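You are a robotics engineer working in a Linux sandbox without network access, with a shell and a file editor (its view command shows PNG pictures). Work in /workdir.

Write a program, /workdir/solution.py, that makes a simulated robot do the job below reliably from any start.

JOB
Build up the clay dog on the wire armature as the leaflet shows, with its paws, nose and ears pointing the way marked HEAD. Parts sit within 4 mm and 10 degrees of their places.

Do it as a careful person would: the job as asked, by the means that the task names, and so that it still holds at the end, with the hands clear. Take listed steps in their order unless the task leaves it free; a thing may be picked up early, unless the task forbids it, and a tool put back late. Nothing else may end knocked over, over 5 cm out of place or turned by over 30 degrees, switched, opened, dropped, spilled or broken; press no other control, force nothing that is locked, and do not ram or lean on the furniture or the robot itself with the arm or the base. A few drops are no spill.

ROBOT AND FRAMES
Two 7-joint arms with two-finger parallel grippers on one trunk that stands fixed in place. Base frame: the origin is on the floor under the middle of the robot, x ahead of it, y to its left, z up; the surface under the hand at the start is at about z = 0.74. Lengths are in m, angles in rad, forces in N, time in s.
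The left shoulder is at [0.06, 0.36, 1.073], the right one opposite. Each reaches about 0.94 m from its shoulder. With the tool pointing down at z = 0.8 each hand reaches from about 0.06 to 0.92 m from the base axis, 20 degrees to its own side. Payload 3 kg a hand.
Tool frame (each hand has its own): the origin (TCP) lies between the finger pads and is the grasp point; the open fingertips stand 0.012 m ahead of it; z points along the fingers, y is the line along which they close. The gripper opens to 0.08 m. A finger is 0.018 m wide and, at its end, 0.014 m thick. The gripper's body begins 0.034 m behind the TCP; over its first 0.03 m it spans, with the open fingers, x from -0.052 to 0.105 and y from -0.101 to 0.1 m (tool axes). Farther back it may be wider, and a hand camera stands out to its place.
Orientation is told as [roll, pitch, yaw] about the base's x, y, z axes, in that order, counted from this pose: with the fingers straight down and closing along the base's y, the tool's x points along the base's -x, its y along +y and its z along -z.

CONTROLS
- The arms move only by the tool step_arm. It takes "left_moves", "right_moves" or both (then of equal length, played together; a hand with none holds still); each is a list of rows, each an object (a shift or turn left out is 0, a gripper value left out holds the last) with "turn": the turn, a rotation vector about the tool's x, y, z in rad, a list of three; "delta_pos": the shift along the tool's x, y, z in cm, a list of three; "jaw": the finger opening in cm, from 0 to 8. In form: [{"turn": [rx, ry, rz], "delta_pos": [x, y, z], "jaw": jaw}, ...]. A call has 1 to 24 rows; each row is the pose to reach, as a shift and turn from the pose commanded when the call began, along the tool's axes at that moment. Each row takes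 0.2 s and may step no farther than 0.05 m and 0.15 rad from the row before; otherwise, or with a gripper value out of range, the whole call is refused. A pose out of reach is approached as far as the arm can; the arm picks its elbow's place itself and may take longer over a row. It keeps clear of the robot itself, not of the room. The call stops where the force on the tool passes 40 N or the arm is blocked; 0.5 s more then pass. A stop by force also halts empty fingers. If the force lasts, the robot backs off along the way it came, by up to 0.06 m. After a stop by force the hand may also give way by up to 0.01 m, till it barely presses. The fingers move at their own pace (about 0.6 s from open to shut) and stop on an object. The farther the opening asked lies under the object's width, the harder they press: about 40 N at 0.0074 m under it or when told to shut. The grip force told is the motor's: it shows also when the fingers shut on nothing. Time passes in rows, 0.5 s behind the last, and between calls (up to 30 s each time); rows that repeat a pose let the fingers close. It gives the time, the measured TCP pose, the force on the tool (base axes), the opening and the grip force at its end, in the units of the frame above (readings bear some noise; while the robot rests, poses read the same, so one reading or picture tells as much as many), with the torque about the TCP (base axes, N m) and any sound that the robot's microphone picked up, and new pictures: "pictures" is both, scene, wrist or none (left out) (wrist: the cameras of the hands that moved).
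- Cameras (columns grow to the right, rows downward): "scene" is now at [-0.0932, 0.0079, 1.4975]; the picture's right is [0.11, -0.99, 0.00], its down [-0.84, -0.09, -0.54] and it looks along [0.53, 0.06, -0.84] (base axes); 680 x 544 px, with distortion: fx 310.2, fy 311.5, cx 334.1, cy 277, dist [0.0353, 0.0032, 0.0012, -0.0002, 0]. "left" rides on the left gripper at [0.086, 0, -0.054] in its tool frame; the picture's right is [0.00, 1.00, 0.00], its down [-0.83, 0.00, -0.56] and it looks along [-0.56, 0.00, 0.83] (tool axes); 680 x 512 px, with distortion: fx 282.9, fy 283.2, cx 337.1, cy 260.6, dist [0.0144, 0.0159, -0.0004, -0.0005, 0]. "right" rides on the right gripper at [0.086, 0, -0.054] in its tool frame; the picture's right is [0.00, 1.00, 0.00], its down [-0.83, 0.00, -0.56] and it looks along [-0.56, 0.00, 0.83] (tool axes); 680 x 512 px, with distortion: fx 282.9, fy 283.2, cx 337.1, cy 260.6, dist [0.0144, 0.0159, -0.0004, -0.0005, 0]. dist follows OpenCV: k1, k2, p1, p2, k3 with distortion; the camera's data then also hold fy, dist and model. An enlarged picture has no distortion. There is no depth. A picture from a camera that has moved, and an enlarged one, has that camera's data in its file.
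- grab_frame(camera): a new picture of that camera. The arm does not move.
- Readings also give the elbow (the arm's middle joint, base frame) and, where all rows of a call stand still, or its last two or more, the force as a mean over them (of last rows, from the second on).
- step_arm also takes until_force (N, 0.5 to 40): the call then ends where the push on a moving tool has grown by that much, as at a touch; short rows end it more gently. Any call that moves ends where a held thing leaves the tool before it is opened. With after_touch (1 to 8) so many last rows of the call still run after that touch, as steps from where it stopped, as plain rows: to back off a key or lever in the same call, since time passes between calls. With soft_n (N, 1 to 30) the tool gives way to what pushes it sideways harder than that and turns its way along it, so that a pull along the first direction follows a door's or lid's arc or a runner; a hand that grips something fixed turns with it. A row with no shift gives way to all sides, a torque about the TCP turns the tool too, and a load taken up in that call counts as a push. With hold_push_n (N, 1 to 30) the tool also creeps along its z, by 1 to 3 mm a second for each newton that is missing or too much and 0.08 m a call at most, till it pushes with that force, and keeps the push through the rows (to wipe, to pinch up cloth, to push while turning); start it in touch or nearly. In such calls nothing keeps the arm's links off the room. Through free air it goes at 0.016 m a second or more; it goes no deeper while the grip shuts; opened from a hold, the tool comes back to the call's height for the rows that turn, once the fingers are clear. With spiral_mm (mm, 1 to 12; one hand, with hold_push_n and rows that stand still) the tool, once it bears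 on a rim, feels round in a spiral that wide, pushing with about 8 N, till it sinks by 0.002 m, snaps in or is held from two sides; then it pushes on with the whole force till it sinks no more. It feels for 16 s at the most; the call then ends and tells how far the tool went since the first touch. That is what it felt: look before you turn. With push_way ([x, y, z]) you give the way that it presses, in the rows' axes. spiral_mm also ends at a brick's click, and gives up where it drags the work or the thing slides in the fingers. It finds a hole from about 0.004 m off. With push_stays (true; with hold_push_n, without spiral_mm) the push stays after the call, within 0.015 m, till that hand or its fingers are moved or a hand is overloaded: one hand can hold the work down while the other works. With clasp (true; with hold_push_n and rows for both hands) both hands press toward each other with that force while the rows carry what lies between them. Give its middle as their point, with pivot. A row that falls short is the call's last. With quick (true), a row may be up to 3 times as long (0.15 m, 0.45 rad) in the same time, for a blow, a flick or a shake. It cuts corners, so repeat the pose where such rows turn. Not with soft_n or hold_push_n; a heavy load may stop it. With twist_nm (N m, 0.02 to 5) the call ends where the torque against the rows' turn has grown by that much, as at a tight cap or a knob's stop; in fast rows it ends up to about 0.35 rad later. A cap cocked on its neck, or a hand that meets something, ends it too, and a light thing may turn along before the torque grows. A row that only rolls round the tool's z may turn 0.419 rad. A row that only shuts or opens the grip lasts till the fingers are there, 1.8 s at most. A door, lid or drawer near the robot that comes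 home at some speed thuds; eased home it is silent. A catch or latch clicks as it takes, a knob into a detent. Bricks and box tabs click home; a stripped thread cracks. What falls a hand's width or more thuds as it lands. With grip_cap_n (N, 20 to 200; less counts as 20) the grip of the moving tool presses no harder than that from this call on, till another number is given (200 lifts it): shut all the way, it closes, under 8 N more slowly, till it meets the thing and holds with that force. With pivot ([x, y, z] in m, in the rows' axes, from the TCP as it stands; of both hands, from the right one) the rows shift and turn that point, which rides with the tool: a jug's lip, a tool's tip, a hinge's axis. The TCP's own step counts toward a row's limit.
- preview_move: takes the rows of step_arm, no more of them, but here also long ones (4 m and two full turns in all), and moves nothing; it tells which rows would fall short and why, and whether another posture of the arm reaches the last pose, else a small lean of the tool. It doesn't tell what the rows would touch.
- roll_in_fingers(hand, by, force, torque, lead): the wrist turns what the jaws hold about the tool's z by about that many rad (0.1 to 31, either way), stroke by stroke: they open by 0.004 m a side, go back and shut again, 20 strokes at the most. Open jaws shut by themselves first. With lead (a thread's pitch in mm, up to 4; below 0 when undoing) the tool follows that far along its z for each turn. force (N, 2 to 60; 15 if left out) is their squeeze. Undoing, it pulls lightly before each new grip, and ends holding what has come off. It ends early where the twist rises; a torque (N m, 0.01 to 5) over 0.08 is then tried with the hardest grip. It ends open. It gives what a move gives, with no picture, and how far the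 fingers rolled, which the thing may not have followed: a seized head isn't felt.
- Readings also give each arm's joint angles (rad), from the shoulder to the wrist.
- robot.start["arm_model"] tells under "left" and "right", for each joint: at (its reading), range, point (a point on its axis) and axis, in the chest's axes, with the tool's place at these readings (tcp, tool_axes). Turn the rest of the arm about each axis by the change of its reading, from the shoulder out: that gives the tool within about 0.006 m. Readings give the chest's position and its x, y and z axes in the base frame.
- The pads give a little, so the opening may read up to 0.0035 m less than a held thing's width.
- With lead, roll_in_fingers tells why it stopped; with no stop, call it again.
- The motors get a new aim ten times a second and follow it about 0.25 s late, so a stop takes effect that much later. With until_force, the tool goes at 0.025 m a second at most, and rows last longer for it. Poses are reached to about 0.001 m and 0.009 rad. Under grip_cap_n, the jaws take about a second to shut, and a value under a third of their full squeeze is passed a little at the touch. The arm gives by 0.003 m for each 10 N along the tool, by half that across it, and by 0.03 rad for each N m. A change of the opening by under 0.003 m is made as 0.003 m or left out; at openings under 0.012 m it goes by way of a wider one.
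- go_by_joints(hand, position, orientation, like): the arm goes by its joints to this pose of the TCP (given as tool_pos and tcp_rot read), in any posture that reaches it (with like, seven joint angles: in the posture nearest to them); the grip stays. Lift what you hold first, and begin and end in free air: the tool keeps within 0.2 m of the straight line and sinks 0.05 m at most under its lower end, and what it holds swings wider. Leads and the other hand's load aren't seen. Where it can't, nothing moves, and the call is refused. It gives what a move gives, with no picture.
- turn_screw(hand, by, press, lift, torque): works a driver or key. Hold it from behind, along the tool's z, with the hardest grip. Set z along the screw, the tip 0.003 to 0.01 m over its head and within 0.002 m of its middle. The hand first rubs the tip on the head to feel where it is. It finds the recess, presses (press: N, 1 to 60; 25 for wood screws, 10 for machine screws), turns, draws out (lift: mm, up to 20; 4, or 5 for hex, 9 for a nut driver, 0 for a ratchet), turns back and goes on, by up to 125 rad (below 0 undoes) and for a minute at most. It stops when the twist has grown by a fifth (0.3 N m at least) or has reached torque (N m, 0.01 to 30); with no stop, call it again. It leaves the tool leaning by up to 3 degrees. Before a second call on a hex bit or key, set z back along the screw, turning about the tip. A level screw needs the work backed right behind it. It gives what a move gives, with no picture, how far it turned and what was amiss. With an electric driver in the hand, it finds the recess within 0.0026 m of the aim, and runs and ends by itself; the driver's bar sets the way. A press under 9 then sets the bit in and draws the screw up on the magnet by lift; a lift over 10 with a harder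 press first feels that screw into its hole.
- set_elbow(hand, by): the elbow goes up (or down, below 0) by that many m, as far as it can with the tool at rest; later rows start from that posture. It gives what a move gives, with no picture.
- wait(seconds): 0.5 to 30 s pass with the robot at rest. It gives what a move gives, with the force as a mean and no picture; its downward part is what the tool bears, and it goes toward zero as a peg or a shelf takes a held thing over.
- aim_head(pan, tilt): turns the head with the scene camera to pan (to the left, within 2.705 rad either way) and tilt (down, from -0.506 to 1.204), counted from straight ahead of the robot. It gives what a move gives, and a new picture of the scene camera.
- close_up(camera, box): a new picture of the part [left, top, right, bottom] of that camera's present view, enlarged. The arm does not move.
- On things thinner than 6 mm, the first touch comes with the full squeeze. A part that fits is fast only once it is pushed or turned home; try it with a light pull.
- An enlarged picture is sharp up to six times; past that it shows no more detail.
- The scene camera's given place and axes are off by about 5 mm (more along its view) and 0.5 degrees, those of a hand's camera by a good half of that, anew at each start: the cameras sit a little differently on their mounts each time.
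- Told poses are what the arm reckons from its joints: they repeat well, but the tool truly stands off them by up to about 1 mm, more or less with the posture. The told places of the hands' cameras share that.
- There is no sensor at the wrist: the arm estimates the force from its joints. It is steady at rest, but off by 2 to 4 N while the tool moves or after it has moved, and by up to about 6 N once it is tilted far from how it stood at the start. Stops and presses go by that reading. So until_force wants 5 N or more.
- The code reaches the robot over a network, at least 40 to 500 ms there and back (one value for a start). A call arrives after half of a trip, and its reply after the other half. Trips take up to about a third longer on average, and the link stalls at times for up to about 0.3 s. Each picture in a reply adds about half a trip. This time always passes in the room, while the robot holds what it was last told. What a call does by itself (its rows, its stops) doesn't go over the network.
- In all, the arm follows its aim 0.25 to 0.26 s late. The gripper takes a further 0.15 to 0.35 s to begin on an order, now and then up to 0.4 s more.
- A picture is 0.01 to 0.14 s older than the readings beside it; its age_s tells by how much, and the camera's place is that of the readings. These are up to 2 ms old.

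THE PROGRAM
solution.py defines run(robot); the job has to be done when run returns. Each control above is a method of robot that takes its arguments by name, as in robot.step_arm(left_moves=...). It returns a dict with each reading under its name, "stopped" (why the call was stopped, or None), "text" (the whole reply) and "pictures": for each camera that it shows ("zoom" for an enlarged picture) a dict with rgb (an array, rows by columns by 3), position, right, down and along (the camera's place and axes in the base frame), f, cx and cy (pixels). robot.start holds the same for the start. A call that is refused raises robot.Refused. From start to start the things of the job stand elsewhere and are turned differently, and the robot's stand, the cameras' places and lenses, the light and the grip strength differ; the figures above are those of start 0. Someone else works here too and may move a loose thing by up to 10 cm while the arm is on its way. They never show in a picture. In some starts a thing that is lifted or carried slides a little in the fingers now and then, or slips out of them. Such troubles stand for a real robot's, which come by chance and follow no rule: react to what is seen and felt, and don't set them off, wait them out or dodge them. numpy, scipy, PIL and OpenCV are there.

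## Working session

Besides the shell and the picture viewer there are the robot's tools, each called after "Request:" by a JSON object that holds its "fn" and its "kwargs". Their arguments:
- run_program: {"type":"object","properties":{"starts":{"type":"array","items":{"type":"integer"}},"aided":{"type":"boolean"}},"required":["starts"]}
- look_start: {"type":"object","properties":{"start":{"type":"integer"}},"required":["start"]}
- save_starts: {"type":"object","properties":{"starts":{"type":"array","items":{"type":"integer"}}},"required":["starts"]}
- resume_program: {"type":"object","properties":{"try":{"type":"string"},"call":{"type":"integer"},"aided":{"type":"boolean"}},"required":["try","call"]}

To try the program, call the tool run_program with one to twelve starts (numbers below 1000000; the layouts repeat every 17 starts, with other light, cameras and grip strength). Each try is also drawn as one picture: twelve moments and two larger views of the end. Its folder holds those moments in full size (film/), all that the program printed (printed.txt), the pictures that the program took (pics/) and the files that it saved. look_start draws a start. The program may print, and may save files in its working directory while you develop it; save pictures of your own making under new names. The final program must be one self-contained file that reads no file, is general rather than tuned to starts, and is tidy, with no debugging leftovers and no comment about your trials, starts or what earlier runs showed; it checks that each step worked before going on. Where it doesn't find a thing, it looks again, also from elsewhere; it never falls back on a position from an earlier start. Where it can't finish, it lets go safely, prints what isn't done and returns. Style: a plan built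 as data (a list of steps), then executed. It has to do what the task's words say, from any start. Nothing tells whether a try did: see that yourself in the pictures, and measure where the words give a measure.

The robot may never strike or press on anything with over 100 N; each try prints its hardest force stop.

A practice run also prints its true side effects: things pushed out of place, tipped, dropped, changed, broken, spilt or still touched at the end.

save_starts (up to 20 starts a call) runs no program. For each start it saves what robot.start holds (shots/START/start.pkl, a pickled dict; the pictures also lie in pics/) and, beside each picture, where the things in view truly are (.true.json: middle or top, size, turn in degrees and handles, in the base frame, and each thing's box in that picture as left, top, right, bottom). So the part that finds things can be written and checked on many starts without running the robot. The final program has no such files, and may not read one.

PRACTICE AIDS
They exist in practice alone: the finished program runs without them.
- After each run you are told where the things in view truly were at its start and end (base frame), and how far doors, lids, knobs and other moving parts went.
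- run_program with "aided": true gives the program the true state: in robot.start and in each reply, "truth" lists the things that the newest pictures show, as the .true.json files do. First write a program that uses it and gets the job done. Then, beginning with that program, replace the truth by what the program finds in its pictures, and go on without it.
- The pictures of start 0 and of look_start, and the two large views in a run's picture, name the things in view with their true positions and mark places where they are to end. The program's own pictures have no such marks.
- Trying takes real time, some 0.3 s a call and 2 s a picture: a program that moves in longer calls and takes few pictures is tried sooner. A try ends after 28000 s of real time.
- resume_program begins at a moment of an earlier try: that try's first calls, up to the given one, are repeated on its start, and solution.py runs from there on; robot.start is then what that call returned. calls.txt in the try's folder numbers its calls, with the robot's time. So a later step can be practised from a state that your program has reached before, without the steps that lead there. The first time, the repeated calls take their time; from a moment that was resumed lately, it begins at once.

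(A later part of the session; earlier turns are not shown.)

Request:
{"fn": "run_program", "kwargs": {"starts": [170,171,172,173,174,175,178,181,182,185]}}

```text
start 170: the program ran to its end; ended at 5268 s after 2778 calls; force stops 0; side effects: none; picture: runs/018_start170/film.png
truly, at the start (base frame, m): clay front paw middle [0.402, 0.099, 0.766], turned -36.0 degrees; clay front paw middle [0.385, 0.021, 0.766], turned 137.0 degrees; clay hind paw middle [0.294, -0.269, 0.767], turned -129.0 degrees; clay hind paw middle [0.299, -0.046, 0.767], turned -149.0 degrees; clay upper foreleg middle [0.6, 0.303, 0.776], turned 58.0 degrees; clay upper foreleg middle [0.515, 0.216, 0.776], turned -105.0 degrees; clay thigh middle [0.461, -0.399, 0.765], turned 131.0 degrees; clay thigh middle [0.485, -0.209, 0.777], turned -52.0 degrees; clay breast middle [0.587, 0.206, 0.788], turned -90.0 degrees; clay rump middle [0.619, -0.065, 0.771], turned -86.0 degrees; clay ribcage middle [0.406, -0.115, 0.764], turned -5.0 degrees; clay back strip middle [0.584, -0.363, 0.76], turned 112.0 degrees; clay neck middle [0.589, 0.425, 0.755], turned -170.0 degrees; clay tail middle [0.585, -0.25, 0.782], turned -23.0 degrees; clay head middle [0.391, 0.247, 0.766], turned -159.0 degrees; clay ear middle [0.525, 0.382, 0.755], turned -165.0 degrees
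truly, at the end (base frame, m): clay front paw middle [0.486, 0.06, 0.794], turned -88.0 degrees; clay front paw middle [0.514, 0.059, 0.794], turned -89.0 degrees; clay hind paw middle [0.485, -0.069, 0.795], turned -91.0 degrees; clay hind paw middle [0.514, -0.069, 0.795], turned -90.0 degrees; clay upper foreleg middle [0.485, 0.053, 0.844], turned -90.0 degrees; clay upper foreleg middle [0.514, 0.054, 0.844], turned -90.0 degrees; clay thigh middle [0.514, -0.064, 0.847], turned -91.0 degrees; clay thigh middle [0.486, -0.065, 0.847], turned -90.0 degrees; clay breast middle [0.5, 0.059, 0.904], turned -90.0 degrees; clay rump middle [0.501, -0.069, 0.903], turned -90.0 degrees; clay ribcage middle [0.501, -0.006, 0.895], turned -89.0 degrees; clay back strip middle [0.501, -0.014, 0.928], turned -88.0 degrees; clay neck middle [0.5, 0.067, 0.95], turned -89.0 degrees; clay tail middle [0.501, -0.083, 0.95], turned -89.0 degrees; clay head middle [0.5, 0.091, 0.983], turned -89.0 degrees; clay ear middle [0.525, 0.382, 0.755], turned -165.0 degrees
2534 Trying again, as the ear sits badly in the fingers.
2777 Stopped, as the ear could not be put on. Not done: ear.
calls 2778 sim 5268 cpu 429 real 4219 rss 483

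start 171: the program ran to its end; ended at 3112 s after 1786 calls; force stops 0; side effects: none; picture: runs/018_start171/film.png
truly, at the start (base frame, m): clay front paw middle [0.303, 0.361, 0.766], turned -6.0 degrees; clay front paw middle [0.368, 0.061, 0.766], turned 87.0 degrees; clay hind paw middle [0.606, -0.345, 0.779], turned 128.0 degrees; clay hind paw middle [0.557, -0.411, 0.767], turned 89.0 degrees; clay upper foreleg middle [0.615, -0.006, 0.764], turned 75.0 degrees; clay upper foreleg middle [0.501, 0.414, 0.75], turned 33.0 degrees; clay thigh middle [0.659, -0.248, 0.765], turned 81.0 degrees; clay thigh middle [0.422, -0.426, 0.765], turned -86.0 degrees; clay breast middle [0.617, 0.119, 0.776], turned -123.0 degrees; clay rump middle [0.564, -0.197, 0.783], turned -118.0 degrees; clay ribcage middle [0.357, -0.066, 0.773], turned -116.0 degrees; clay back strip middle [0.649, -0.099, 0.748], turned -114.0 degrees; clay neck middle [0.665, 0.267, 0.77], turned -171.0 degrees; clay tail middle [0.28, -0.21, 0.77], turned -152.0 degrees; clay head middle [0.413, 0.407, 0.759], turned -1.0 degrees; clay ear middle [0.3, 0.197, 0.755], turned 73.0 degrees
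truly, at the end (base frame, m): clay front paw middle [0.485, 0.059, 0.794], turned -85.0 degrees; clay hind paw middle [0.485, -0.067, 0.795], turned -91.0 degrees; clay hind paw middle [0.514, -0.069, 0.795], turned -89.0 degrees; clay upper foreleg middle [0.486, 0.054, 0.844], turned -89.0 degrees; clay upper foreleg middle [0.515, 0.054, 0.844], turned -92.0 degrees; clay thigh middle [0.486, -0.064, 0.847], turned -90.0 degrees; clay thigh middle [0.514, -0.065, 0.847], turned -91.0 degrees; clay breast middle [0.5, 0.06, 0.904], turned -90.0 degrees; clay rump middle [0.5, -0.068, 0.903], turned -90.0 degrees; clay ribcage middle [0.5, -0.006, 0.895], turned -87.0 degrees; clay back strip middle [0.501, -0.014, 0.928], turned -87.0 degrees; clay neck middle [0.501, 0.068, 0.95], turned -90.0 degrees; clay tail middle [0.5, -0.083, 0.95], turned -92.0 degrees; clay head middle [0.5, 0.092, 0.983], turned -89.0 degrees; clay ear middle [0.511, 0.072, 1.008], turned -89.0 degrees; clay ear middle [0.491, 0.071, 1.008], turned -89.0 degrees
1067 Trying again, as the fingers missed the ribcage.
1088 Trying again, as the left hand did not get there: out of reach.
1578 Trying again, as the ear sits badly in the fingers.
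1785 The dog is built.
calls 1786 sim 3112 cpu 232 real 2604 rss 465

start 172: the program ran to its end; ended at 3333 s after 1901 calls; force stops 0; side effects: none; picture: runs/018_start172/film.png
truly, at the start (base frame, m): clay front paw middle [0.345, 0.13, 0.766], turned -110.0 degrees; clay front paw middle [0.65, 0.327, 0.766], turned -99.0 degrees; clay hind paw middle [0.473, -0.371, 0.767], turned -26.0 degrees; clay hind paw middle [0.283, 0.067, 0.767], turned 137.0 degrees; clay upper foreleg middle [0.316, 0.008, 0.764], turned -29.0 degrees; clay upper foreleg middle [0.293, 0.37, 0.75], turned -102.0 degrees; clay thigh middle [0.32, -0.079, 0.765], turned 2.0 degrees; clay thigh middle [0.654, -0.158, 0.765], turned -137.0 degrees; clay breast middle [0.621, 0.113, 0.776], turned -10.0 degrees; clay rump middle [0.602, 0.035, 0.771], turned 84.0 degrees; clay ribcage middle [0.49, -0.241, 0.785], turned -43.0 degrees; clay back strip middle [0.299, -0.217, 0.748], turned 122.0 degrees; clay neck middle [0.476, 0.343, 0.782], turned 91.0 degrees; clay tail middle [0.36, -0.376, 0.77], turned -45.0 degrees; clay head middle [0.396, 0.529, 0.759], turned -132.0 degrees; clay ear middle [0.478, 0.236, 0.755], turned -53.0 degrees
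truly, at the end (base frame, m): clay front paw middle [0.486, 0.11, 0.794], turned -90.0 degrees; clay front paw middle [0.514, 0.109, 0.794], turned -91.0 degrees; clay hind paw middle [0.513, -0.018, 0.795], turned -93.0 degrees; clay hind paw middle [0.486, -0.018, 0.795], turned -91.0 degrees; clay upper foreleg middle [0.485, 0.104, 0.844], turned -86.0 degrees; clay thigh middle [0.485, -0.015, 0.847], turned -91.0 degrees; clay breast middle [0.499, 0.11, 0.904], turned -88.0 degrees; clay rump middle [0.5, -0.019, 0.903], turned -90.0 degrees; clay ribcage middle [0.5, 0.045, 0.895], turned -91.0 degrees; clay back strip middle [0.499, 0.036, 0.928], turned -90.0 degrees; clay neck middle [0.498, 0.118, 0.95], turned -88.0 degrees; clay tail middle [0.5, -0.034, 0.95], turned -88.0 degrees; clay head middle [0.497, 0.141, 0.983], turned -87.0 degrees; clay ear middle [0.509, 0.121, 1.008], turned -86.0 degrees; clay ear middle [0.487, 0.12, 1.008], turned -86.0 degrees
426 Trying again, as the front paw sits badly in the fingers.
696 Trying again, as the upper foreleg sits badly in the fingers.
1269 Trying again, as the right hand did not get there: out of reach.
1900 The dog is built.
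calls 1901 sim 3333 cpu 210 real 2764 rss 455

start 173: the program ran to its end; ended at 2849 s after 1522 calls; force stops 0; side effects: none; picture: runs/018_start173/film.png
truly, at the start (base frame, m): clay front paw middle [0.385, -0.085, 0.766], turned 57.0 degrees; clay front paw middle [0.37, -0.003, 0.766], turned 167.0 degrees; clay hind paw middle [0.364, -0.313, 0.767], turned -112.0 degrees; clay hind paw middle [0.438, -0.175, 0.767], turned 157.0 degrees; clay upper foreleg middle [0.436, -0.122, 0.764], turned -162.0 degrees; clay upper foreleg middle [0.393, 0.344, 0.764], turned -149.0 degrees; clay thigh middle [0.722, -0.096, 0.765], turned -9.0 degrees; clay thigh middle [0.444, -0.41, 0.777], turned 68.0 degrees; clay breast middle [0.455, 0.39, 0.777], turned -43.0 degrees; clay rump middle [0.441, -0.494, 0.777], turned -163.0 degrees; clay ribcage middle [0.428, -0.297, 0.785], turned -93.0 degrees; clay back strip middle [0.716, -0.253, 0.748], turned -19.0 degrees; clay neck middle [0.506, 0.168, 0.782], turned -169.0 degrees; clay tail middle [0.637, -0.427, 0.782], turned 156.0 degrees; clay head middle [0.659, 0.238, 0.771], turned 57.0 degrees; clay ear middle [0.561, 0.21, 0.767], turned 84.0 degrees
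truly, at the end (base frame, m): clay front paw middle [0.536, 0.009, 0.794], turned -89.0 degrees; clay front paw middle [0.565, 0.01, 0.794], turned -89.0 degrees; clay hind paw middle [0.564, -0.118, 0.795], turned -90.0 degrees; clay hind paw middle [0.535, -0.117, 0.795], turned -90.0 degrees; clay upper foreleg middle [0.536, 0.004, 0.844], turned -90.0 degrees; clay thigh middle [0.564, -0.115, 0.847], turned -91.0 degrees; clay thigh middle [0.535, -0.114, 0.847], turned -91.0 degrees; clay breast middle [0.55, 0.01, 0.904], turned -90.0 degrees; clay rump middle [0.55, -0.118, 0.903], turned -92.0 degrees; clay ribcage middle [0.55, -0.056, 0.895], turned -90.0 degrees; clay back strip middle [0.551, -0.065, 0.928], turned -89.0 degrees; clay neck middle [0.55, 0.018, 0.95], turned -90.0 degrees; clay tail middle [0.549, -0.133, 0.95], turned -92.0 degrees; clay head middle [0.55, 0.042, 0.983], turned -91.0 degrees; clay ear middle [0.56, 0.022, 1.008], turned -89.0 degrees; clay ear middle [0.54, 0.022, 1.008], turned -94.0 degrees
359 Trying again, as the left hand did not get there: out of reach.
1059 Trying again, as the fingers missed the back strip.
1521 The dog is built.
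calls 1522 sim 2849 cpu 162 real 2293 rss 462

start 174: the program ran to its end; ended at 3210 s after 1564 calls; force stops 0; side effects: none; picture: runs/018_start174/film.png
truly, at the start (base frame, m): clay front paw middle [0.363, 0.006, 0.766], turned -87.0 degrees; clay front paw middle [0.314, 0.028, 0.766], turned 81.0 degrees; clay hind paw middle [0.671, -0.043, 0.767], turned -92.0 degrees; clay hind paw middle [0.632, -0.088, 0.767], turned -71.0 degrees; clay upper foreleg middle [0.618, -0.014, 0.764], turned -13.0 degrees; clay upper foreleg middle [0.506, 0.423, 0.764], turned -116.0 degrees; clay thigh middle [0.488, -0.3, 0.777], turned 56.0 degrees; clay thigh middle [0.367, -0.075, 0.765], turned 161.0 degrees; clay breast middle [0.351, 0.091, 0.776], turned -169.0 degrees; clay rump middle [0.632, -0.271, 0.783], turned 7.0 degrees; clay ribcage middle [0.35, -0.297, 0.773], turned 114.0 degrees; clay back strip middle [0.656, -0.345, 0.76], turned 161.0 degrees; clay neck middle [0.642, 0.223, 0.77], turned -151.0 degrees; clay tail middle [0.548, -0.278, 0.782], turned -9.0 degrees; clay head middle [0.623, 0.336, 0.768], turned 41.0 degrees; clay ear middle [0.424, 0.373, 0.767], turned -157.0 degrees
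truly, at the end (base frame, m): clay front paw middle [0.486, 0.06, 0.794], turned -88.0 degrees; clay hind paw middle [0.515, -0.067, 0.795], turned -91.0 degrees; clay hind paw middle [0.486, -0.069, 0.795], turned -91.0 degrees; clay upper foreleg middle [0.485, 0.054, 0.844], turned -90.0 degrees; clay upper foreleg middle [0.514, 0.053, 0.844], turned -90.0 degrees; clay thigh middle [0.485, -0.065, 0.847], turned -91.0 degrees; clay thigh middle [0.514, -0.065, 0.847], turned -91.0 degrees; clay breast middle [0.5, 0.059, 0.904], turned -90.0 degrees; clay rump middle [0.5, -0.068, 0.903], turned -89.0 degrees; clay ribcage middle [0.5, -0.006, 0.895], turned -90.0 degrees; clay back strip middle [0.5, -0.014, 0.928], turned -90.0 degrees; clay neck middle [0.5, 0.067, 0.95], turned -91.0 degrees; clay tail middle [0.501, -0.083, 0.95], turned -88.0 degrees; clay head middle [0.501, 0.091, 0.983], turned -93.0 degrees; clay ear middle [0.49, 0.071, 1.008], turned -92.0 degrees; clay ear middle [0.511, 0.07, 1.008], turned -89.0 degrees
1022 Trying again, as the fingers missed the ribcage.
1563 The dog is built.
calls 1564 sim 3210 cpu 148 real 2461 rss 402

start 175: the program ran to its end; ended at 3502 s after 1704 calls; force stops 0; side effects: none; picture: runs/018_start175/film.png
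truly, at the start (base frame, m): clay front paw middle [0.696, 0.171, 0.766], turned 130.0 degrees; clay front paw middle [0.351, 0.305, 0.766], turned 171.0 degrees; clay hind paw middle [0.368, -0.078, 0.767], turned -47.0 degrees; clay hind paw middle [0.36, -0.266, 0.749], turned 97.0 degrees; clay upper foreleg middle [0.635, 0.422, 0.776], turned -158.0 degrees; clay upper foreleg middle [0.565, 0.51, 0.764], turned -51.0 degrees; clay thigh middle [0.76, -0.149, 0.765], turned 80.0 degrees; clay thigh middle [0.392, -0.208, 0.75], turned 94.0 degrees; clay breast middle [0.346, 0.135, 0.776], turned -39.0 degrees; clay rump middle [0.408, 0.039, 0.771], turned 72.0 degrees; clay ribcage middle [0.484, -0.306, 0.773], turned 3.0 degrees; clay back strip middle [0.678, -0.303, 0.76], turned 171.0 degrees; clay neck middle [0.387, 0.398, 0.77], turned -171.0 degrees; clay tail middle [0.364, -0.127, 0.77], turned 20.0 degrees; clay head middle [0.416, 0.515, 0.759], turned 43.0 degrees; clay ear middle [0.614, 0.464, 0.767], turned -129.0 degrees
truly, at the end (base frame, m): clay front paw middle [0.535, 0.159, 0.794], turned -87.0 degrees; clay front paw middle [0.564, 0.16, 0.794], turned -89.0 degrees; clay hind paw middle [0.534, 0.032, 0.795], turned -93.0 degrees; clay hind paw middle [0.564, 0.031, 0.795], turned -89.0 degrees; clay upper foreleg middle [0.564, 0.153, 0.844], turned -90.0 degrees; clay upper foreleg middle [0.536, 0.154, 0.844], turned -87.0 degrees; clay thigh middle [0.535, 0.035, 0.847], turned -90.0 degrees; clay breast middle [0.549, 0.16, 0.904], turned -89.0 degrees; clay rump middle [0.55, 0.031, 0.903], turned -90.0 degrees; clay ribcage middle [0.549, 0.093, 0.895], turned -91.0 degrees; clay back strip middle [0.55, 0.085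, 0.928], turned -90.0 degrees; clay neck middle [0.549, 0.168, 0.95], turned -89.0 degrees; clay tail middle [0.55, 0.015, 0.95], turned -91.0 degrees; clay head middle [0.548, 0.191, 0.983], turned -88.0 degrees; clay ear middle [0.537, 0.17, 1.008], turned -86.0 degrees; clay ear middle [0.559, 0.171, 1.008], turned -87.0 degrees
403 Trying again, as the fingers missed the hind paw.
1703 The dog is built.
calls 1704 sim 3502 cpu 179 real 2657 rss 414

start 178: the program ran to its end; ended at 2731 s after 1511 calls; force stops 0; side effects: none; picture: runs/018_start178/film.png
truly, at the start (base frame, m): clay front paw middle [0.34, 0.003, 0.766], turned 171.0 degrees; clay front paw middle [0.306, 0.392, 0.766], turned 12.0 degrees; clay hind paw middle [0.483, -0.386, 0.767], turned 167.0 degrees; clay hind paw middle [0.405, -0.235, 0.779], turned -109.0 degrees; clay upper foreleg middle [0.637, 0.248, 0.764], turned -14.0 degrees; clay upper foreleg middle [0.639, 0.331, 0.764], turned -131.0 degrees; clay thigh middle [0.55, -0.349, 0.765], turned 163.0 degrees; clay thigh middle [0.592, -0.167, 0.777], turned 100.0 degrees; clay breast middle [0.36, 0.119, 0.776], turned 15.0 degrees; clay rump middle [0.677, -0.175, 0.771], turned -12.0 degrees; clay ribcage middle [0.374, -0.073, 0.773], turned -159.0 degrees; clay back strip middle [0.629, -0.081, 0.754], turned 49.0 degrees; clay neck middle [0.45, 0.226, 0.782], turned -149.0 degrees; clay tail middle [0.627, -0.241, 0.77], turned -91.0 degrees; clay head middle [0.482, 0.473, 0.754], turned -24.0 degrees; clay ear middle [0.383, 0.469, 0.755], turned -72.0 degrees
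truly, at the end (base frame, m): clay front paw middle [0.487, 0.11, 0.794], turned -91.0 degrees; clay hind paw middle [0.487, -0.018, 0.795], turned -91.0 degrees; clay hind paw middle [0.515, -0.018, 0.795], turned -88.0 degrees; clay upper foreleg middle [0.486, 0.103, 0.844], turned -88.0 degrees; clay upper foreleg middle [0.515, 0.103, 0.844], turned -89.0 degrees; clay thigh middle [0.486, -0.014, 0.847], turned -90.0 degrees; clay breast middle [0.5, 0.109, 0.904], turned -90.0 degrees; clay rump middle [0.501, -0.019, 0.903], turned -89.0 degrees; clay ribcage middle [0.501, 0.044, 0.895], turned -91.0 degrees; clay back strip middle [0.501, 0.035, 0.928], turned -91.0 degrees; clay neck middle [0.501, 0.117, 0.95], turned -89.0 degrees; clay tail middle [0.501, -0.034, 0.95], turned -89.0 degrees; clay head middle [0.501, 0.14, 0.983], turned -89.0 degrees; clay ear middle [0.49, 0.119, 1.008], turned -89.0 degrees; clay ear middle [0.511, 0.12, 1.008], turned -89.0 degrees
1102 Trying again, as the fingers missed the back strip.
1510 The dog is built.
calls 1511 sim 2731 cpu 145 real 2187 rss 408

start 181: the program ran to its end; ended at 2691 s after 1520 calls; force stops 0; side effects: none; picture: runs/018_start181/film.png
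truly, at the start (base frame, m): clay front paw middle [0.496, -0.09, 0.766], turned 166.0 degrees; clay front paw middle [0.481, 0.052, 0.766], turned 37.0 degrees; clay hind paw middle [0.446, -0.105, 0.767], turned -78.0 degrees; clay hind paw middle [0.493, -0.262, 0.779], turned 68.0 degrees; clay upper foreleg middle [0.744, 0.257, 0.776], turned 140.0 degrees; clay upper foreleg middle [0.493, 0.198, 0.764], turned -25.0 degrees; clay thigh middle [0.638, -0.357, 0.751], turned -1.0 degrees; clay thigh middle [0.538, 0.021, 0.765], turned 2.0 degrees; clay breast middle [0.765, 0.164, 0.776], turned -27.0 degrees; clay rump middle [0.52, -0.392, 0.771], turned -159.0 degrees; clay ribcage middle [0.753, -0.082, 0.773], turned -102.0 degrees; clay back strip middle [0.656, -0.319, 0.76], turned -81.0 degrees; clay neck middle [0.675, 0.47, 0.776], turned 109.0 degrees; clay tail middle [0.478, -0.013, 0.77], turned -58.0 degrees; clay head middle [0.626, 0.264, 0.771], turned -179.0 degrees; clay ear middle [0.608, 0.443, 0.767], turned 144.0 degrees
truly, at the end (base frame, m): clay front paw middle [0.636, 0.11, 0.794], turned -88.0 degrees; clay front paw middle [0.665, 0.109, 0.794], turned -90.0 degrees; clay hind paw middle [0.635, -0.018, 0.795], turned -90.0 degrees; clay hind paw middle [0.664, -0.018, 0.795], turned -87.0 degrees; clay upper foreleg middle [0.636, 0.103, 0.844], turned -90.0 degrees; clay upper foreleg middle [0.665, 0.104, 0.844], turned -91.0 degrees; clay thigh middle [0.665, -0.014, 0.847], turned -89.0 degrees; clay thigh middle [0.635, -0.014, 0.847], turned -91.0 degrees; clay breast middle [0.65, 0.11, 0.904], turned -90.0 degrees; clay rump middle [0.651, -0.018, 0.903], turned -89.0 degrees; clay ribcage middle [0.65,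 0.044, 0.895], turned -91.0 degrees; clay back strip middle [0.65, 0.036, 0.928], turned -91.0 degrees; clay neck middle [0.651, 0.118, 0.95], turned -91.0 degrees; clay tail middle [0.651, -0.033, 0.95], turned -90.0 degrees; clay head middle [0.651, 0.142, 0.983], turned -91.0 degrees; clay ear middle [0.64, 0.122, 1.008], turned -91.0 degrees
1238 Trying again, as the fingers missed the head.
1519 The dog is built.
calls 1520 sim 2691 cpu 162 real 2215 rss 450

start 182: the program ran to its end; ended at 2582 s after 1526 calls; force stops 0; side effects: none; picture: runs/018_start182/film.png
truly, at the start (base frame, m): clay front paw middle [0.432, 0.091, 0.766], turned 142.0 degrees; clay front paw middle [0.408, 0.185, 0.766], turned -13.0 degrees; clay hind paw middle [0.513, -0.139, 0.767], turned -164.0 degrees; clay hind paw middle [0.398, -0.18, 0.767], turned 155.0 degrees; clay upper foreleg middle [0.519, 0.369, 0.776], turned 173.0 degrees; clay upper foreleg middle [0.587, 0.175, 0.776], turned 126.0 degrees; clay thigh middle [0.489, -0.409, 0.765], turned -89.0 degrees; clay thigh middle [0.715, -0.021, 0.765], turned 83.0 degrees; clay breast middle [0.452, -0.057, 0.776], turned -141.0 degrees; clay rump middle [0.764, -0.171, 0.771], turned 30.0 degrees; clay ribcage middle [0.573, -0.318, 0.785], turned -126.0 degrees; clay back strip middle [0.697, -0.315, 0.76], turned -74.0 degrees; clay neck middle [0.381, 0.35, 0.755], turned 75.0 degrees; clay tail middle [0.643, -0.418, 0.77], turned -24.0 degrees; clay head middle [0.724, 0.279, 0.769], turned -39.0 degrees; clay ear middle [0.52, 0.138, 0.755], turned 111.0 degrees
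truly, at the end (base frame, m): clay front paw middle [0.587, 0.06, 0.794], turned -92.0 degrees; clay front paw middle [0.616, 0.059, 0.794], turned -89.0 degrees; clay hind paw middle [0.615, -0.067, 0.795], turned -91.0 degrees; clay hind paw middle [0.586, -0.069, 0.795], turned -90.0 degrees; clay upper foreleg middle [0.615, 0.053, 0.844], turned -90.0 degrees; clay upper foreleg middle [0.586, 0.055, 0.844], turned -90.0 degrees; clay thigh middle [0.615, -0.065, 0.847], turned -91.0 degrees; clay thigh middle [0.586, -0.064, 0.847], turned -91.0 degrees; clay breast middle [0.601, 0.06, 0.904], turned -90.0 degrees; clay rump middle [0.601, -0.068, 0.903], turned -90.0 degrees; clay ribcage middle [0.601, -0.005, 0.895], turned -90.0 degrees; clay back strip middle [0.601, -0.013, 0.928], turned -90.0 degrees; clay neck middle [0.602, 0.068, 0.95], turned -90.0 degrees; clay tail middle [0.601, -0.083, 0.95], turned -89.0 degrees; clay head middle [0.602, 0.091, 0.983], turned -89.0 degrees; clay ear middle [0.591, 0.071, 1.008], turned -92.0 degrees
1525 The dog is built.
calls 1526 sim 2582 cpu 125 real 2145 rss 410

start 185: the program ran to its end; ended at 2829 s after 1686 calls; force stops 0; side effects: none; picture: runs/018_start185/film.png
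truly, at the start (base frame, m): clay front paw middle [0.46, -0.095, 0.766], turned -162.0 degrees; clay front paw middle [0.723, 0.219, 0.766], turned 147.0 degrees; clay hind paw middle [0.463, 0.107, 0.767], turned 121.0 degrees; clay hind paw middle [0.642, -0.231, 0.779], turned 165.0 degrees; clay upper foreleg middle [0.386, 0.429, 0.75], turned 75.0 degrees; clay upper foreleg middle [0.717, 0.053, 0.764], turned -119.0 degrees; clay thigh middle [0.526, -0.315, 0.777], turned -74.0 degrees; clay thigh middle [0.387, -0.15, 0.765], turned -170.0 degrees; clay breast middle [0.687, -0.068, 0.776], turned -15.0 degrees; clay rump middle [0.551, -0.43, 0.771], turned 118.0 degrees; clay ribcage middle [0.358, -0.054, 0.773], turned -149.0 degrees; clay back strip middle [0.441, -0.437, 0.748], turned 148.0 degrees; clay neck middle [0.388, 0.047, 0.77], turned -15.0 degrees; clay tail middle [0.36, -0.373, 0.77], turned -127.0 degrees; clay head middle [0.58, 0.392, 0.771], turned 140.0 degrees; clay ear middle [0.46, 0.356, 0.767], turned -55.0 degrees
truly, at the end (base frame, m): clay front paw middle [0.564, 0.06, 0.794], turned -89.0 degrees; clay front paw middle [0.536, 0.058, 0.794], turned -87.0 degrees; clay hind paw middle [0.535, -0.068, 0.795], turned -89.0 degrees; clay hind paw middle [0.564, -0.068, 0.795], turned -91.0 degrees; clay upper foreleg middle [0.535, 0.053, 0.844], turned -90.0 degrees; clay upper foreleg middle [0.565, 0.054, 0.844], turned -89.0 degrees; clay thigh middle [0.535, -0.065, 0.847], turned -90.0 degrees; clay thigh middle [0.564, -0.065, 0.847], turned -90.0 degrees; clay breast middle [0.55, 0.06, 0.904], turned -90.0 degrees; clay rump middle [0.55, -0.069, 0.903], turned -91.0 degrees; clay ribcage middle [0.55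, -0.006, 0.895], turned -90.0 degrees; clay back strip middle [0.549, -0.014, 0.928], turned -89.0 degrees; clay neck middle [0.55, 0.069, 0.95], turned -91.0 degrees; clay tail middle [0.549, -0.083, 0.95], turned -91.0 degrees; clay head middle [0.55, 0.093, 0.983], turned -91.0 degrees; clay ear middle [0.539, 0.073, 1.008], turned -88.0 degrees
286 Trying again, as the front paw slipped.
1410 Trying again, as the left hand did not get there: out of reach.
1685 The dog is built.
calls 1686 sim 2829 cpu 200 real 2340 rss 432
```

```bash
cd /workdir; grep -n -A200 "ATTEMPT ear" runs/018_start170/log.txt | cut -c1-260 | head -150
```

```text
140:1307 2376s c146 ATTEMPT ear
141-1339 2424s c168 move ear stage 4.1 l w15 | (0.394 0.350) up100 tilt+20 roll -1 az  -4 c0.0 drop0 | (0.374 -0.397) up 97 tilt+23 roll -7 az 131 c0.9 drop3
142-1346 2462s c168 grasp 15.0 13.9 [0.2, -0.2, 0.1, 0.5, -0.3, 0.1]
143-1358 2484s c168 measure ear left [-0.2, 0.3, -1.2, -0.1, -0.4, -0.8] 0.98
144-1362 2496s c168  hover [0.1, 0.2, 0.2, 0.7, 0.6, -0.0]
145-1363 2497s c168  peck -2.2 None [1.4, 2.1, -2.1]
146:1367 2505s c168 ATTEMPT ear
147-1399 2557s c187 move ear stage 4.1 l w15 | (0.377 -0.398) up100 tilt+20 roll -0 az 131 c0.0 drop0 | (0.360 0.154) up 97 tilt+23 roll -7 az  -4 c0.9 drop3
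148-1406 2592s c187 grasp 15.0 13.9 [0.3, 0.1, 0.2, -0.6, 0.3, 0.4]
149-1418 2615s c187 measure ear left [-0.4, 0.7, -1.9, 0.0, -0.1, -0.8] 0.98
150-1422 2624s c187  hover [0.1, 0.1, 0.0, -1.1, -0.3, -0.2]
151-1423 2625s c187  peck -4.1 None [1.4, 1.2, -0.5]
152:1427 2632s c187 ATTEMPT ear
153-1459 2681s c201 move ear stage 3.1 r w15 | (0.357 0.153) up100 tilt -5 roll +2 az 177 c0.0 drop0 | (0.356 0.147) up 97 tilt -8 roll +7 az 132 c0.7 drop3
154-1467 2714s c201 grasp 15.1 13.9 [-0.0, -0.0, -0.0, -0.0, 0.3, 0.5]
155-1479 2737s c202 measure ear right [-0.5, 1.1, -1.3, -0.1, -0.6, 1.1] 0.98
156-1483 2749s c202  hover [-0.2, 0.1, -0.3, 0.2, -0.1, 0.8]
157-1484 2750s c202  peck -2.3 None [-2.5, -0.4, 2.9]
158:1488 2756s c202 ATTEMPT ear
159-1520 2807s c213 move ear stage 3.2 r w15 | (0.355 0.149) up100 tilt -5 roll +0 az 131 c0.0 drop0 | (0.360 0.154) up 97 tilt -8 roll +7 az 177 c0.7 drop3
160-1527 2832s c213 grasp 15.1 13.9 [-0.1, 0.0, -0.2, 0.2, -0.2, 0.6]
161-1539 2854s c213 measure ear right [0.3, 1.8, -1.2, -0.1, -0.2, 1.1] 0.96
162-1543 2867s c213  hover [-0.1, -0.0, 0.1, 0.8, 0.0, -0.8]
163-1544 2868s c213  peck -2.2 None [-2.2, 0.7, 2.9]
164:1548 2875s c213 ATTEMPT ear
165-1580 2923s c226 move ear stage 3.1 r w15 | (0.358 0.153) up100 tilt -5 roll +2 az 177 c0.0 drop0 | (0.356 0.147) up 97 tilt -8 roll +7 az 133 c0.7 drop3
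166-1588 2951s c226 grasp 15.1 13.9 [-0.1, 0.0, 0.4, -0.2, 0.2, 0.3]
167-1600 2974s c227 measure ear right [-0.5, 1.0, -1.8, -0.2, -0.7, 0.7] 0.98
168-1604 2986s c227  hover [-0.1, 0.1, -0.2, -0.0, -1.0, -1.0]
169-1605 2987s c227  peck -1.3 None [-1.2, 1.5, 1.7]
170:1609 2994s c227 ATTEMPT ear
171-1641 3045s c238 move ear stage 3.2 r w15 | (0.356 0.148) up100 tilt -5 roll +0 az 133 c0.0 drop0 | (0.360 0.154) up 97 tilt -8 roll +7 az 178 c0.7 drop3
172-1648 3070s c238 grasp 15.1 13.9 [-0.4, -0.3, 0.2, -0.3, 0.2, 0.2]
173-1660 3092s c238 measure ear right [0.6, 1.7, -0.8, -0.4, -0.5, 0.5] 0.97
174-1664 3106s c238  hover [0.1, -0.3, -0.2, 0.2, 0.5, 0.2]
175-1665 3107s c238  peck -1.3 None [-0.9, 1.4, 2.2]
176:1669 3114s c238 ATTEMPT ear
177-1701 3162s c248 move ear stage 3.1 r w15 | (0.360 0.153) up100 tilt -5 roll +2 az 177 c0.0 drop0 | (0.356 0.147) up 97 tilt -8 roll +7 az 132 c0.7 drop3
178-1708 3185s c248 grasp 15.1 13.9 [-0.0, 0.1, -0.1, -0.6, 0.1, -0.1]
179-1720 3206s c248 measure ear right [-0.5, 1.1, -2.7, -0.5, -1.1, 0.8] 0.97
180-1724 3218s c248  hover [-0.1, 0.1, -0.4, -0.1, -0.1, -0.3]
181-1725 3219s c248  peck -2.3 None [-2.1, 1.1, 1.5]
182:1729 3226s c248 ATTEMPT ear
183-1761 3274s c256 move ear stage 3.2 r w15 | (0.356 0.149) up100 tilt -5 roll +1 az 134 c0.0 drop0 | (0.360 0.154) up 97 tilt -8 roll +7 az 179 c0.7 drop3
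184-1768 3296s c256 grasp 15.1 13.9 [-0.2, -0.0, -0.1, 0.9, -0.3, -0.6]
185-1780 3317s c256 measure ear right [0.7, 1.8, -2.3, -0.3, -0.7, 1.8] 0.97
186-1784 3330s c256  hover [0.0, -0.0, -0.2, -0.1, 0.0, -0.5]
187-1785 3332s c256  peck -2.0 None [-2.3, 0.1, 2.3]
188:1789 3339s c256 ATTEMPT ear
189-1821 3387s c266 move ear stage 3.1 r w15 | (0.359 0.154) up100 tilt -5 roll +3 az 178 c0.0 drop0 | (0.356 0.147) up 97 tilt -8 roll +7 az 133 c0.7 drop3
190-1828 3410s c266 grasp 15.1 13.9 [0.1, 0.0, -0.1, -0.1, -0.2, -0.0]
191-1840 3432s c266 measure ear right [0.1, 1.7, -2.7, -0.4, -0.8, 0.7] 0.98
192-1844 3445s c266  hover [-0.1, -0.0, 0.3, 0.0, 0.2, 0.0]
193-1845 3446s c266  peck -2.5 None [-2.9, 0.8, 1.1]
194:1849 3452s c266 ATTEMPT ear
195-1881 3502s c274 move ear stage 3.3 r w15 | (0.355 0.150) up100 tilt -5 roll -1 az 134 c0.0 drop0 | (0.360 0.154) up 97 tilt -8 roll +7 az 179 c0.7 drop3
196-1888 3525s c274 grasp 15.1 13.9 [-0.3, -0.1, 0.2, 0.0, 0.3, -0.0]
197-1900 3546s c274 measure ear right [0.2, 1.1, -0.1, -0.3, -0.7, 1.2] 0.98
198-1904 3559s c274  hover [-0.2, 0.3, 0.4, 0.3, 0.7, 1.0]
199-1905 3560s c274  peck -1.1 None [-1.4, 0.8, 2.1]
200:1909 3567s c274 ATTEMPT ear
201-1941 3616s c282 move ear stage 3.0 l w15 | (0.360 0.154) up100 tilt-20 roll -3 az 180 c0.0 drop0 | (0.366 -0.395) up 97 tilt-23 roll -0 az -91 c0.0 drop0
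202-1949 3641s c282 grasp 15.0 13.9 [0.2, -0.1, 0.2, 0.6, -0.2, 0.2]
203-1961 3662s c282 measure ear left [-0.4, -0.0, -4.5, 0.2, 0.1, 1.2] 0.97
204-1965 3674s c282  hover [-0.4, 0.0, -0.2, 0.0, -0.4, -0.0]
205-1966 3675s c282  peck -0.6 None [0.5, 0.0, -1.9]
206:1970 3682s c282 ATTEMPT ear
207-2002 3734s c294 move ear stage 5.1 r w15 | (0.368 -0.397) up100 tilt+25 roll -0 az -92 c0.0 drop0 | (0.356 0.147) up 97 tilt+22 roll +7 az 133 c1.0 drop4
208-2010 3763s c294 grasp 15.0 13.6 [0.2, 0.1, 0.4, 0.1, 0.6, -0.4]
209-2022 3783s c294 measure ear right [-0.6, 0.8, 2.3, -0.4, -1.6, 0.5] 0.95
210-2026 3795s c294  hover [0.0, 0.1, -0.1, -0.7, 0.4, -0.4]
211-2027 3796s c294  peck -0.2 None [-0.5, 1.5, 1.0]
212:2031 3803s c294 ATTEMPT ear
213-2063 3854s c302 move ear stage 3.2 r w15 | (0.357 0.147) up100 tilt -5 roll +0 az 133 c0.0 drop0 | (0.360 0.154) up 97 tilt -8 roll +7 az 178 c0.7 drop3
214-2070 3876s c302 grasp 15.1 13.9 [-0.2, -0.2, -0.1, 0.3, -0.0, 0.7]
215-2082 3898s c302 measure ear right [0.4, 1.8, -1.8, -0.1, -0.1, 1.2] 0.97
216-2086 3912s c302  hover [-0.1, -0.0, 0.0, 0.2, -0.3, -0.0]
217-2087 3913s c302  peck -2.3 None [-2.0, 2.1, 1.2]
218:2091 3920s c302 ATTEMPT ear
219-2123 3969s c310 move ear stage 3.0 l w15 | (0.358 0.153) up100 tilt-20 roll -3 az 179 c0.0 drop0 | (0.366 -0.395) up 97 tilt-23 roll -0 az -91 c0.0 drop0
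220-2131 3994s c310 grasp 15.0 13.9 [-0.2, 0.2, 0.3, 0.4, -0.3, 0.0]
221-2143 4014s c310 measure ear left [-0.6, 0.2, -2.3, -0.0, -0.0, 0.9] 0.96
222-2148 4026s c310  hover [-0.0, 0.1, -0.1, 0.2, 0.2, 0.2]
223-2149 4027s c310  peck -1.0 None [-0.3, 1.1, 1.2]
224:2153 4034s c310 ATTEMPT ear
225-2185 4088s c327 move ear stage 5.3 r w15 | (0.368 -0.397) up101 tilt+11 roll -1 az -92 c0.0 drop0 | (0.356 0.147) up 97 tilt +7 roll +7 az 133 c0.9 drop4
226-2193 4124s c327 grasp 15.0 13.6 [-0.1, -0.4, 0.0, 0.6, -0.3, 0.4]
227-2205 4144s c328 measure ear right [-0.7, 0.2, 0.8, -0.3, -0.9, 0.7] 0.9
228-2209 4156s c328  hover [-0.1, -0.1, -0.3, -0.2, 0.8, 0.5]
229-2210 4157s c328  peck -1.0 None [0.8, 1.6, 2.1]
230:2214 4164s c328 ATTEMPT ear
231-2246 4215s c338 move ear stage 3.2 r w15 | (0.356 0.149) up100 tilt -5 roll -0 az 132 c0.0 drop0 | (0.360 0.154) up 97 tilt -8 roll +7 az 177 c0.7 drop3
232-2253 4240s c338 grasp 15.1 13.9 [0.1, 0.0, -0.1, -0.3, 0.3, 0.8]
233-2265 4262s c338 measure ear right [0.2, 1.6, -0.7, -0.1, -0.2, 0.4] 0.97
234-2269 4274s c338  hover [-0.1, -0.1, 0.0, 0.7, -0.4, 0.2]
235-2270 4276s c338  peck -1.9 None [-2.9, 0.1, 2.2]
236:2274 4282s c338 ATTEMPT ear
237-2306 4333s c351 move ear stage 3.1 r w15 | (0.358 0.153) up100 tilt -5 roll +2 az 176 c0.0 drop0 | (0.356 0.147) up 97 tilt -8 roll +7 az 131 c0.7 drop3
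238-2313 4359s c351 grasp 15.1 13.9 [0.1, -0.0, 0.4, -0.2, 0.2, -0.2]
239-2325 4382s c351 measure ear right [-0.6, 1.1, -1.2, -0.5, -0.9, 0.8] 0.97
240-2329 4394s c351  hover [-0.1, 0.4, -0.1, 0.2, -0.1, 0.3]
241-2330 4395s c351  peck -1.3 None [-2.9, 1.0, 1.3]
242:2334 4401s c351 ATTEMPT ear
243-2366 4450s c361 move ear stage 3.2 r w15 | (0.356 0.148) up100 tilt -5 roll +1 az 131 c0.0 drop0 | (0.360 0.154) up 97 tilt -8 roll +7 az 176 c0.7 drop3
244-2373 4474s c361 grasp 15.1 13.9 [0.1, 0.0, 0.2, 0.1, 0.1, -0.0]
245-2385 4496s c362 measure ear right [0.1, 1.6, -2.4, -0.3, -0.7, 1.0] 0.97
246-2389 4509s c362  hover [-0.1, -0.1, 0.2, -0.4, 0.2, 0.5]
247-2390 4510s c362  peck -2.6 None [-3.2, 0.5, 2.7]
248:2394 4518s c362 ATTEMPT ear
249-2426 4568s c371 move ear stage 3.0 l w15 | (0.359 0.153) up100 tilt-20 roll -3 az 178 c0.0 drop0 | (0.366 -0.395) up 97 tilt-23 roll -0 az -92 c0.0 drop0
250-2434 4595s c371 grasp 15.0 13.9 [-0.0, -0.3, -0.2, 0.0, 0.5, 0.1]
251-2446 4615s c371 measure ear left [-0.6, -0.0, -2.2, -0.1, -0.3, 0.7] 0.96
252-2450 4626s c371  hover [0.1, 0.1, -0.0, 0.8, -1.2, 1.1]
253-2451 4628s c371  peck -1.0 None [1.7, 1.8, -0.7]
254:2455 4635s c371 ATTEMPT ear
255-2487 4688s c373 move ear seat 21.0 r w15 | (0.369 -0.397) up100 tilt+55 roll +6 az -95 c0.0 drop0 | (0.491 0.070) up  0 tilt-45 roll +0 az -14 c2.8 drop2
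256-2495 4707s c374 grasp 14.6 12.4 [0.2, 0.0, 0.3, 0.9, 0.0, 0.1]
257-2507 4729s c374 measure ear right [-3.4, -0.2, 16.5, -0.5, -2.2, 1.5] 0.97
258-2534 4786s c375 inspect ear [0.1, 0.0, 50.8, 0.3, -0.0, -0.8] -0.37
259-2534 4786s c375 PRINT Trying again, as the ear sits badly in the fingers.
260:2534 4786s c375 ATTEMPT ear
261-2566 4839s c393 move ear stage 5.8 l w15 | (0.371 -0.397) up 98 tilt-22 roll -1 az -96 c0.0 drop0 | (0.355 0.147) up 97 tilt-23 roll-15 az 129 c1.9 drop7
262-2573 4870s c393 grasp 15.1 13.6 [-0.4, 0.0, 0.2, 0.6, 0.3, -0.0]
263-2585 4893s c393 measure ear left [-2.1, -0.8, 1.1, 0.1, -0.2, -0.2] 0.96
264-2589 4902s c393  hover [-0.3, 0.1, -0.1, 1.0, -0.2, 0.2]
265-2590 4903s c393  peck -7.0 None [1.8, -0.1, -2.8]
266:2594 4910s c393 ATTEMPT ear
267-2626 4960s c404 move ear stage 3.2 r w15 | (0.353 0.153) up100 tilt -5 roll +1 az 130 c0.0 drop0 | (0.360 0.154) up 97 tilt -8 roll +7 az 175 c0.7 drop3
268-2634 4988s c404 grasp 15.1 13.9 [0.2, 0.3, 0.4, -0.4, -0.4, -0.8]
269-2646 5010s c404 measure ear right [0.0, 2.4, -1.8, -0.7, -1.4, 1.3] 0.97
270-2650 5023s c404  hover [-0.1, 0.3, -0.3, -0.2, 0.3, -0.0]
271-2651 5024s c404  peck -0.5 None [-1.5, 1.3, 1.5]
272:2655 5031s c404 ATTEMPT ear
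273-2687 5080s c417 move ear stage 3.1 r w15 | (0.361 0.153) up100 tilt -5 roll +3 az 174 c0.0 drop0 | (0.356 0.147) up 97 tilt -8 roll +7 az 130 c0.7 drop3
274-2694 5106s c417 grasp 15.1 13.9 [0.2, 0.2, 0.1, -0.6, -0.3, 0.2]
275-2706 5127s c417 measure ear right [-0.6, 0.9, -2.3, -0.3, -0.9, 0.1] 0.98
276-2711 5140s c418  hover [-0.3, -0.0, 0.1, -0.6, -0.2, -0.6]
277-2712 5141s c418  peck -2.1 None [-0.7, 2.3, 0.3]
278:2716 5148s c418 ATTEMPT ear
279-2748 5197s c428 move ear stage 3.3 r w15 | (0.355 0.148) up100 tilt -5 roll -1 az 130 c0.0 drop0 | (0.360 0.154) up 97 tilt -8 roll +7 az 175 c0.7 drop3
280-2755 5222s c429 grasp 15.1 13.9 [0.3, -0.2, 0.2, -0.2, -0.3, -0.1]
281-2767 5244s c429 measure ear right [0.4, 1.5, -0.1, -0.5, -1.0, 1.0] 0.97
282-2772 5257s c429  hover [0.0, -0.0, 0.2, 0.2, 0.5, 0.4]
283-2773 5258s c429  peck -0.6 None [-2.2, 2.1, -1.3]
284-2777 5265s c429 PRINT Stopped, as the ear could not be put on. Not done: ear.
```

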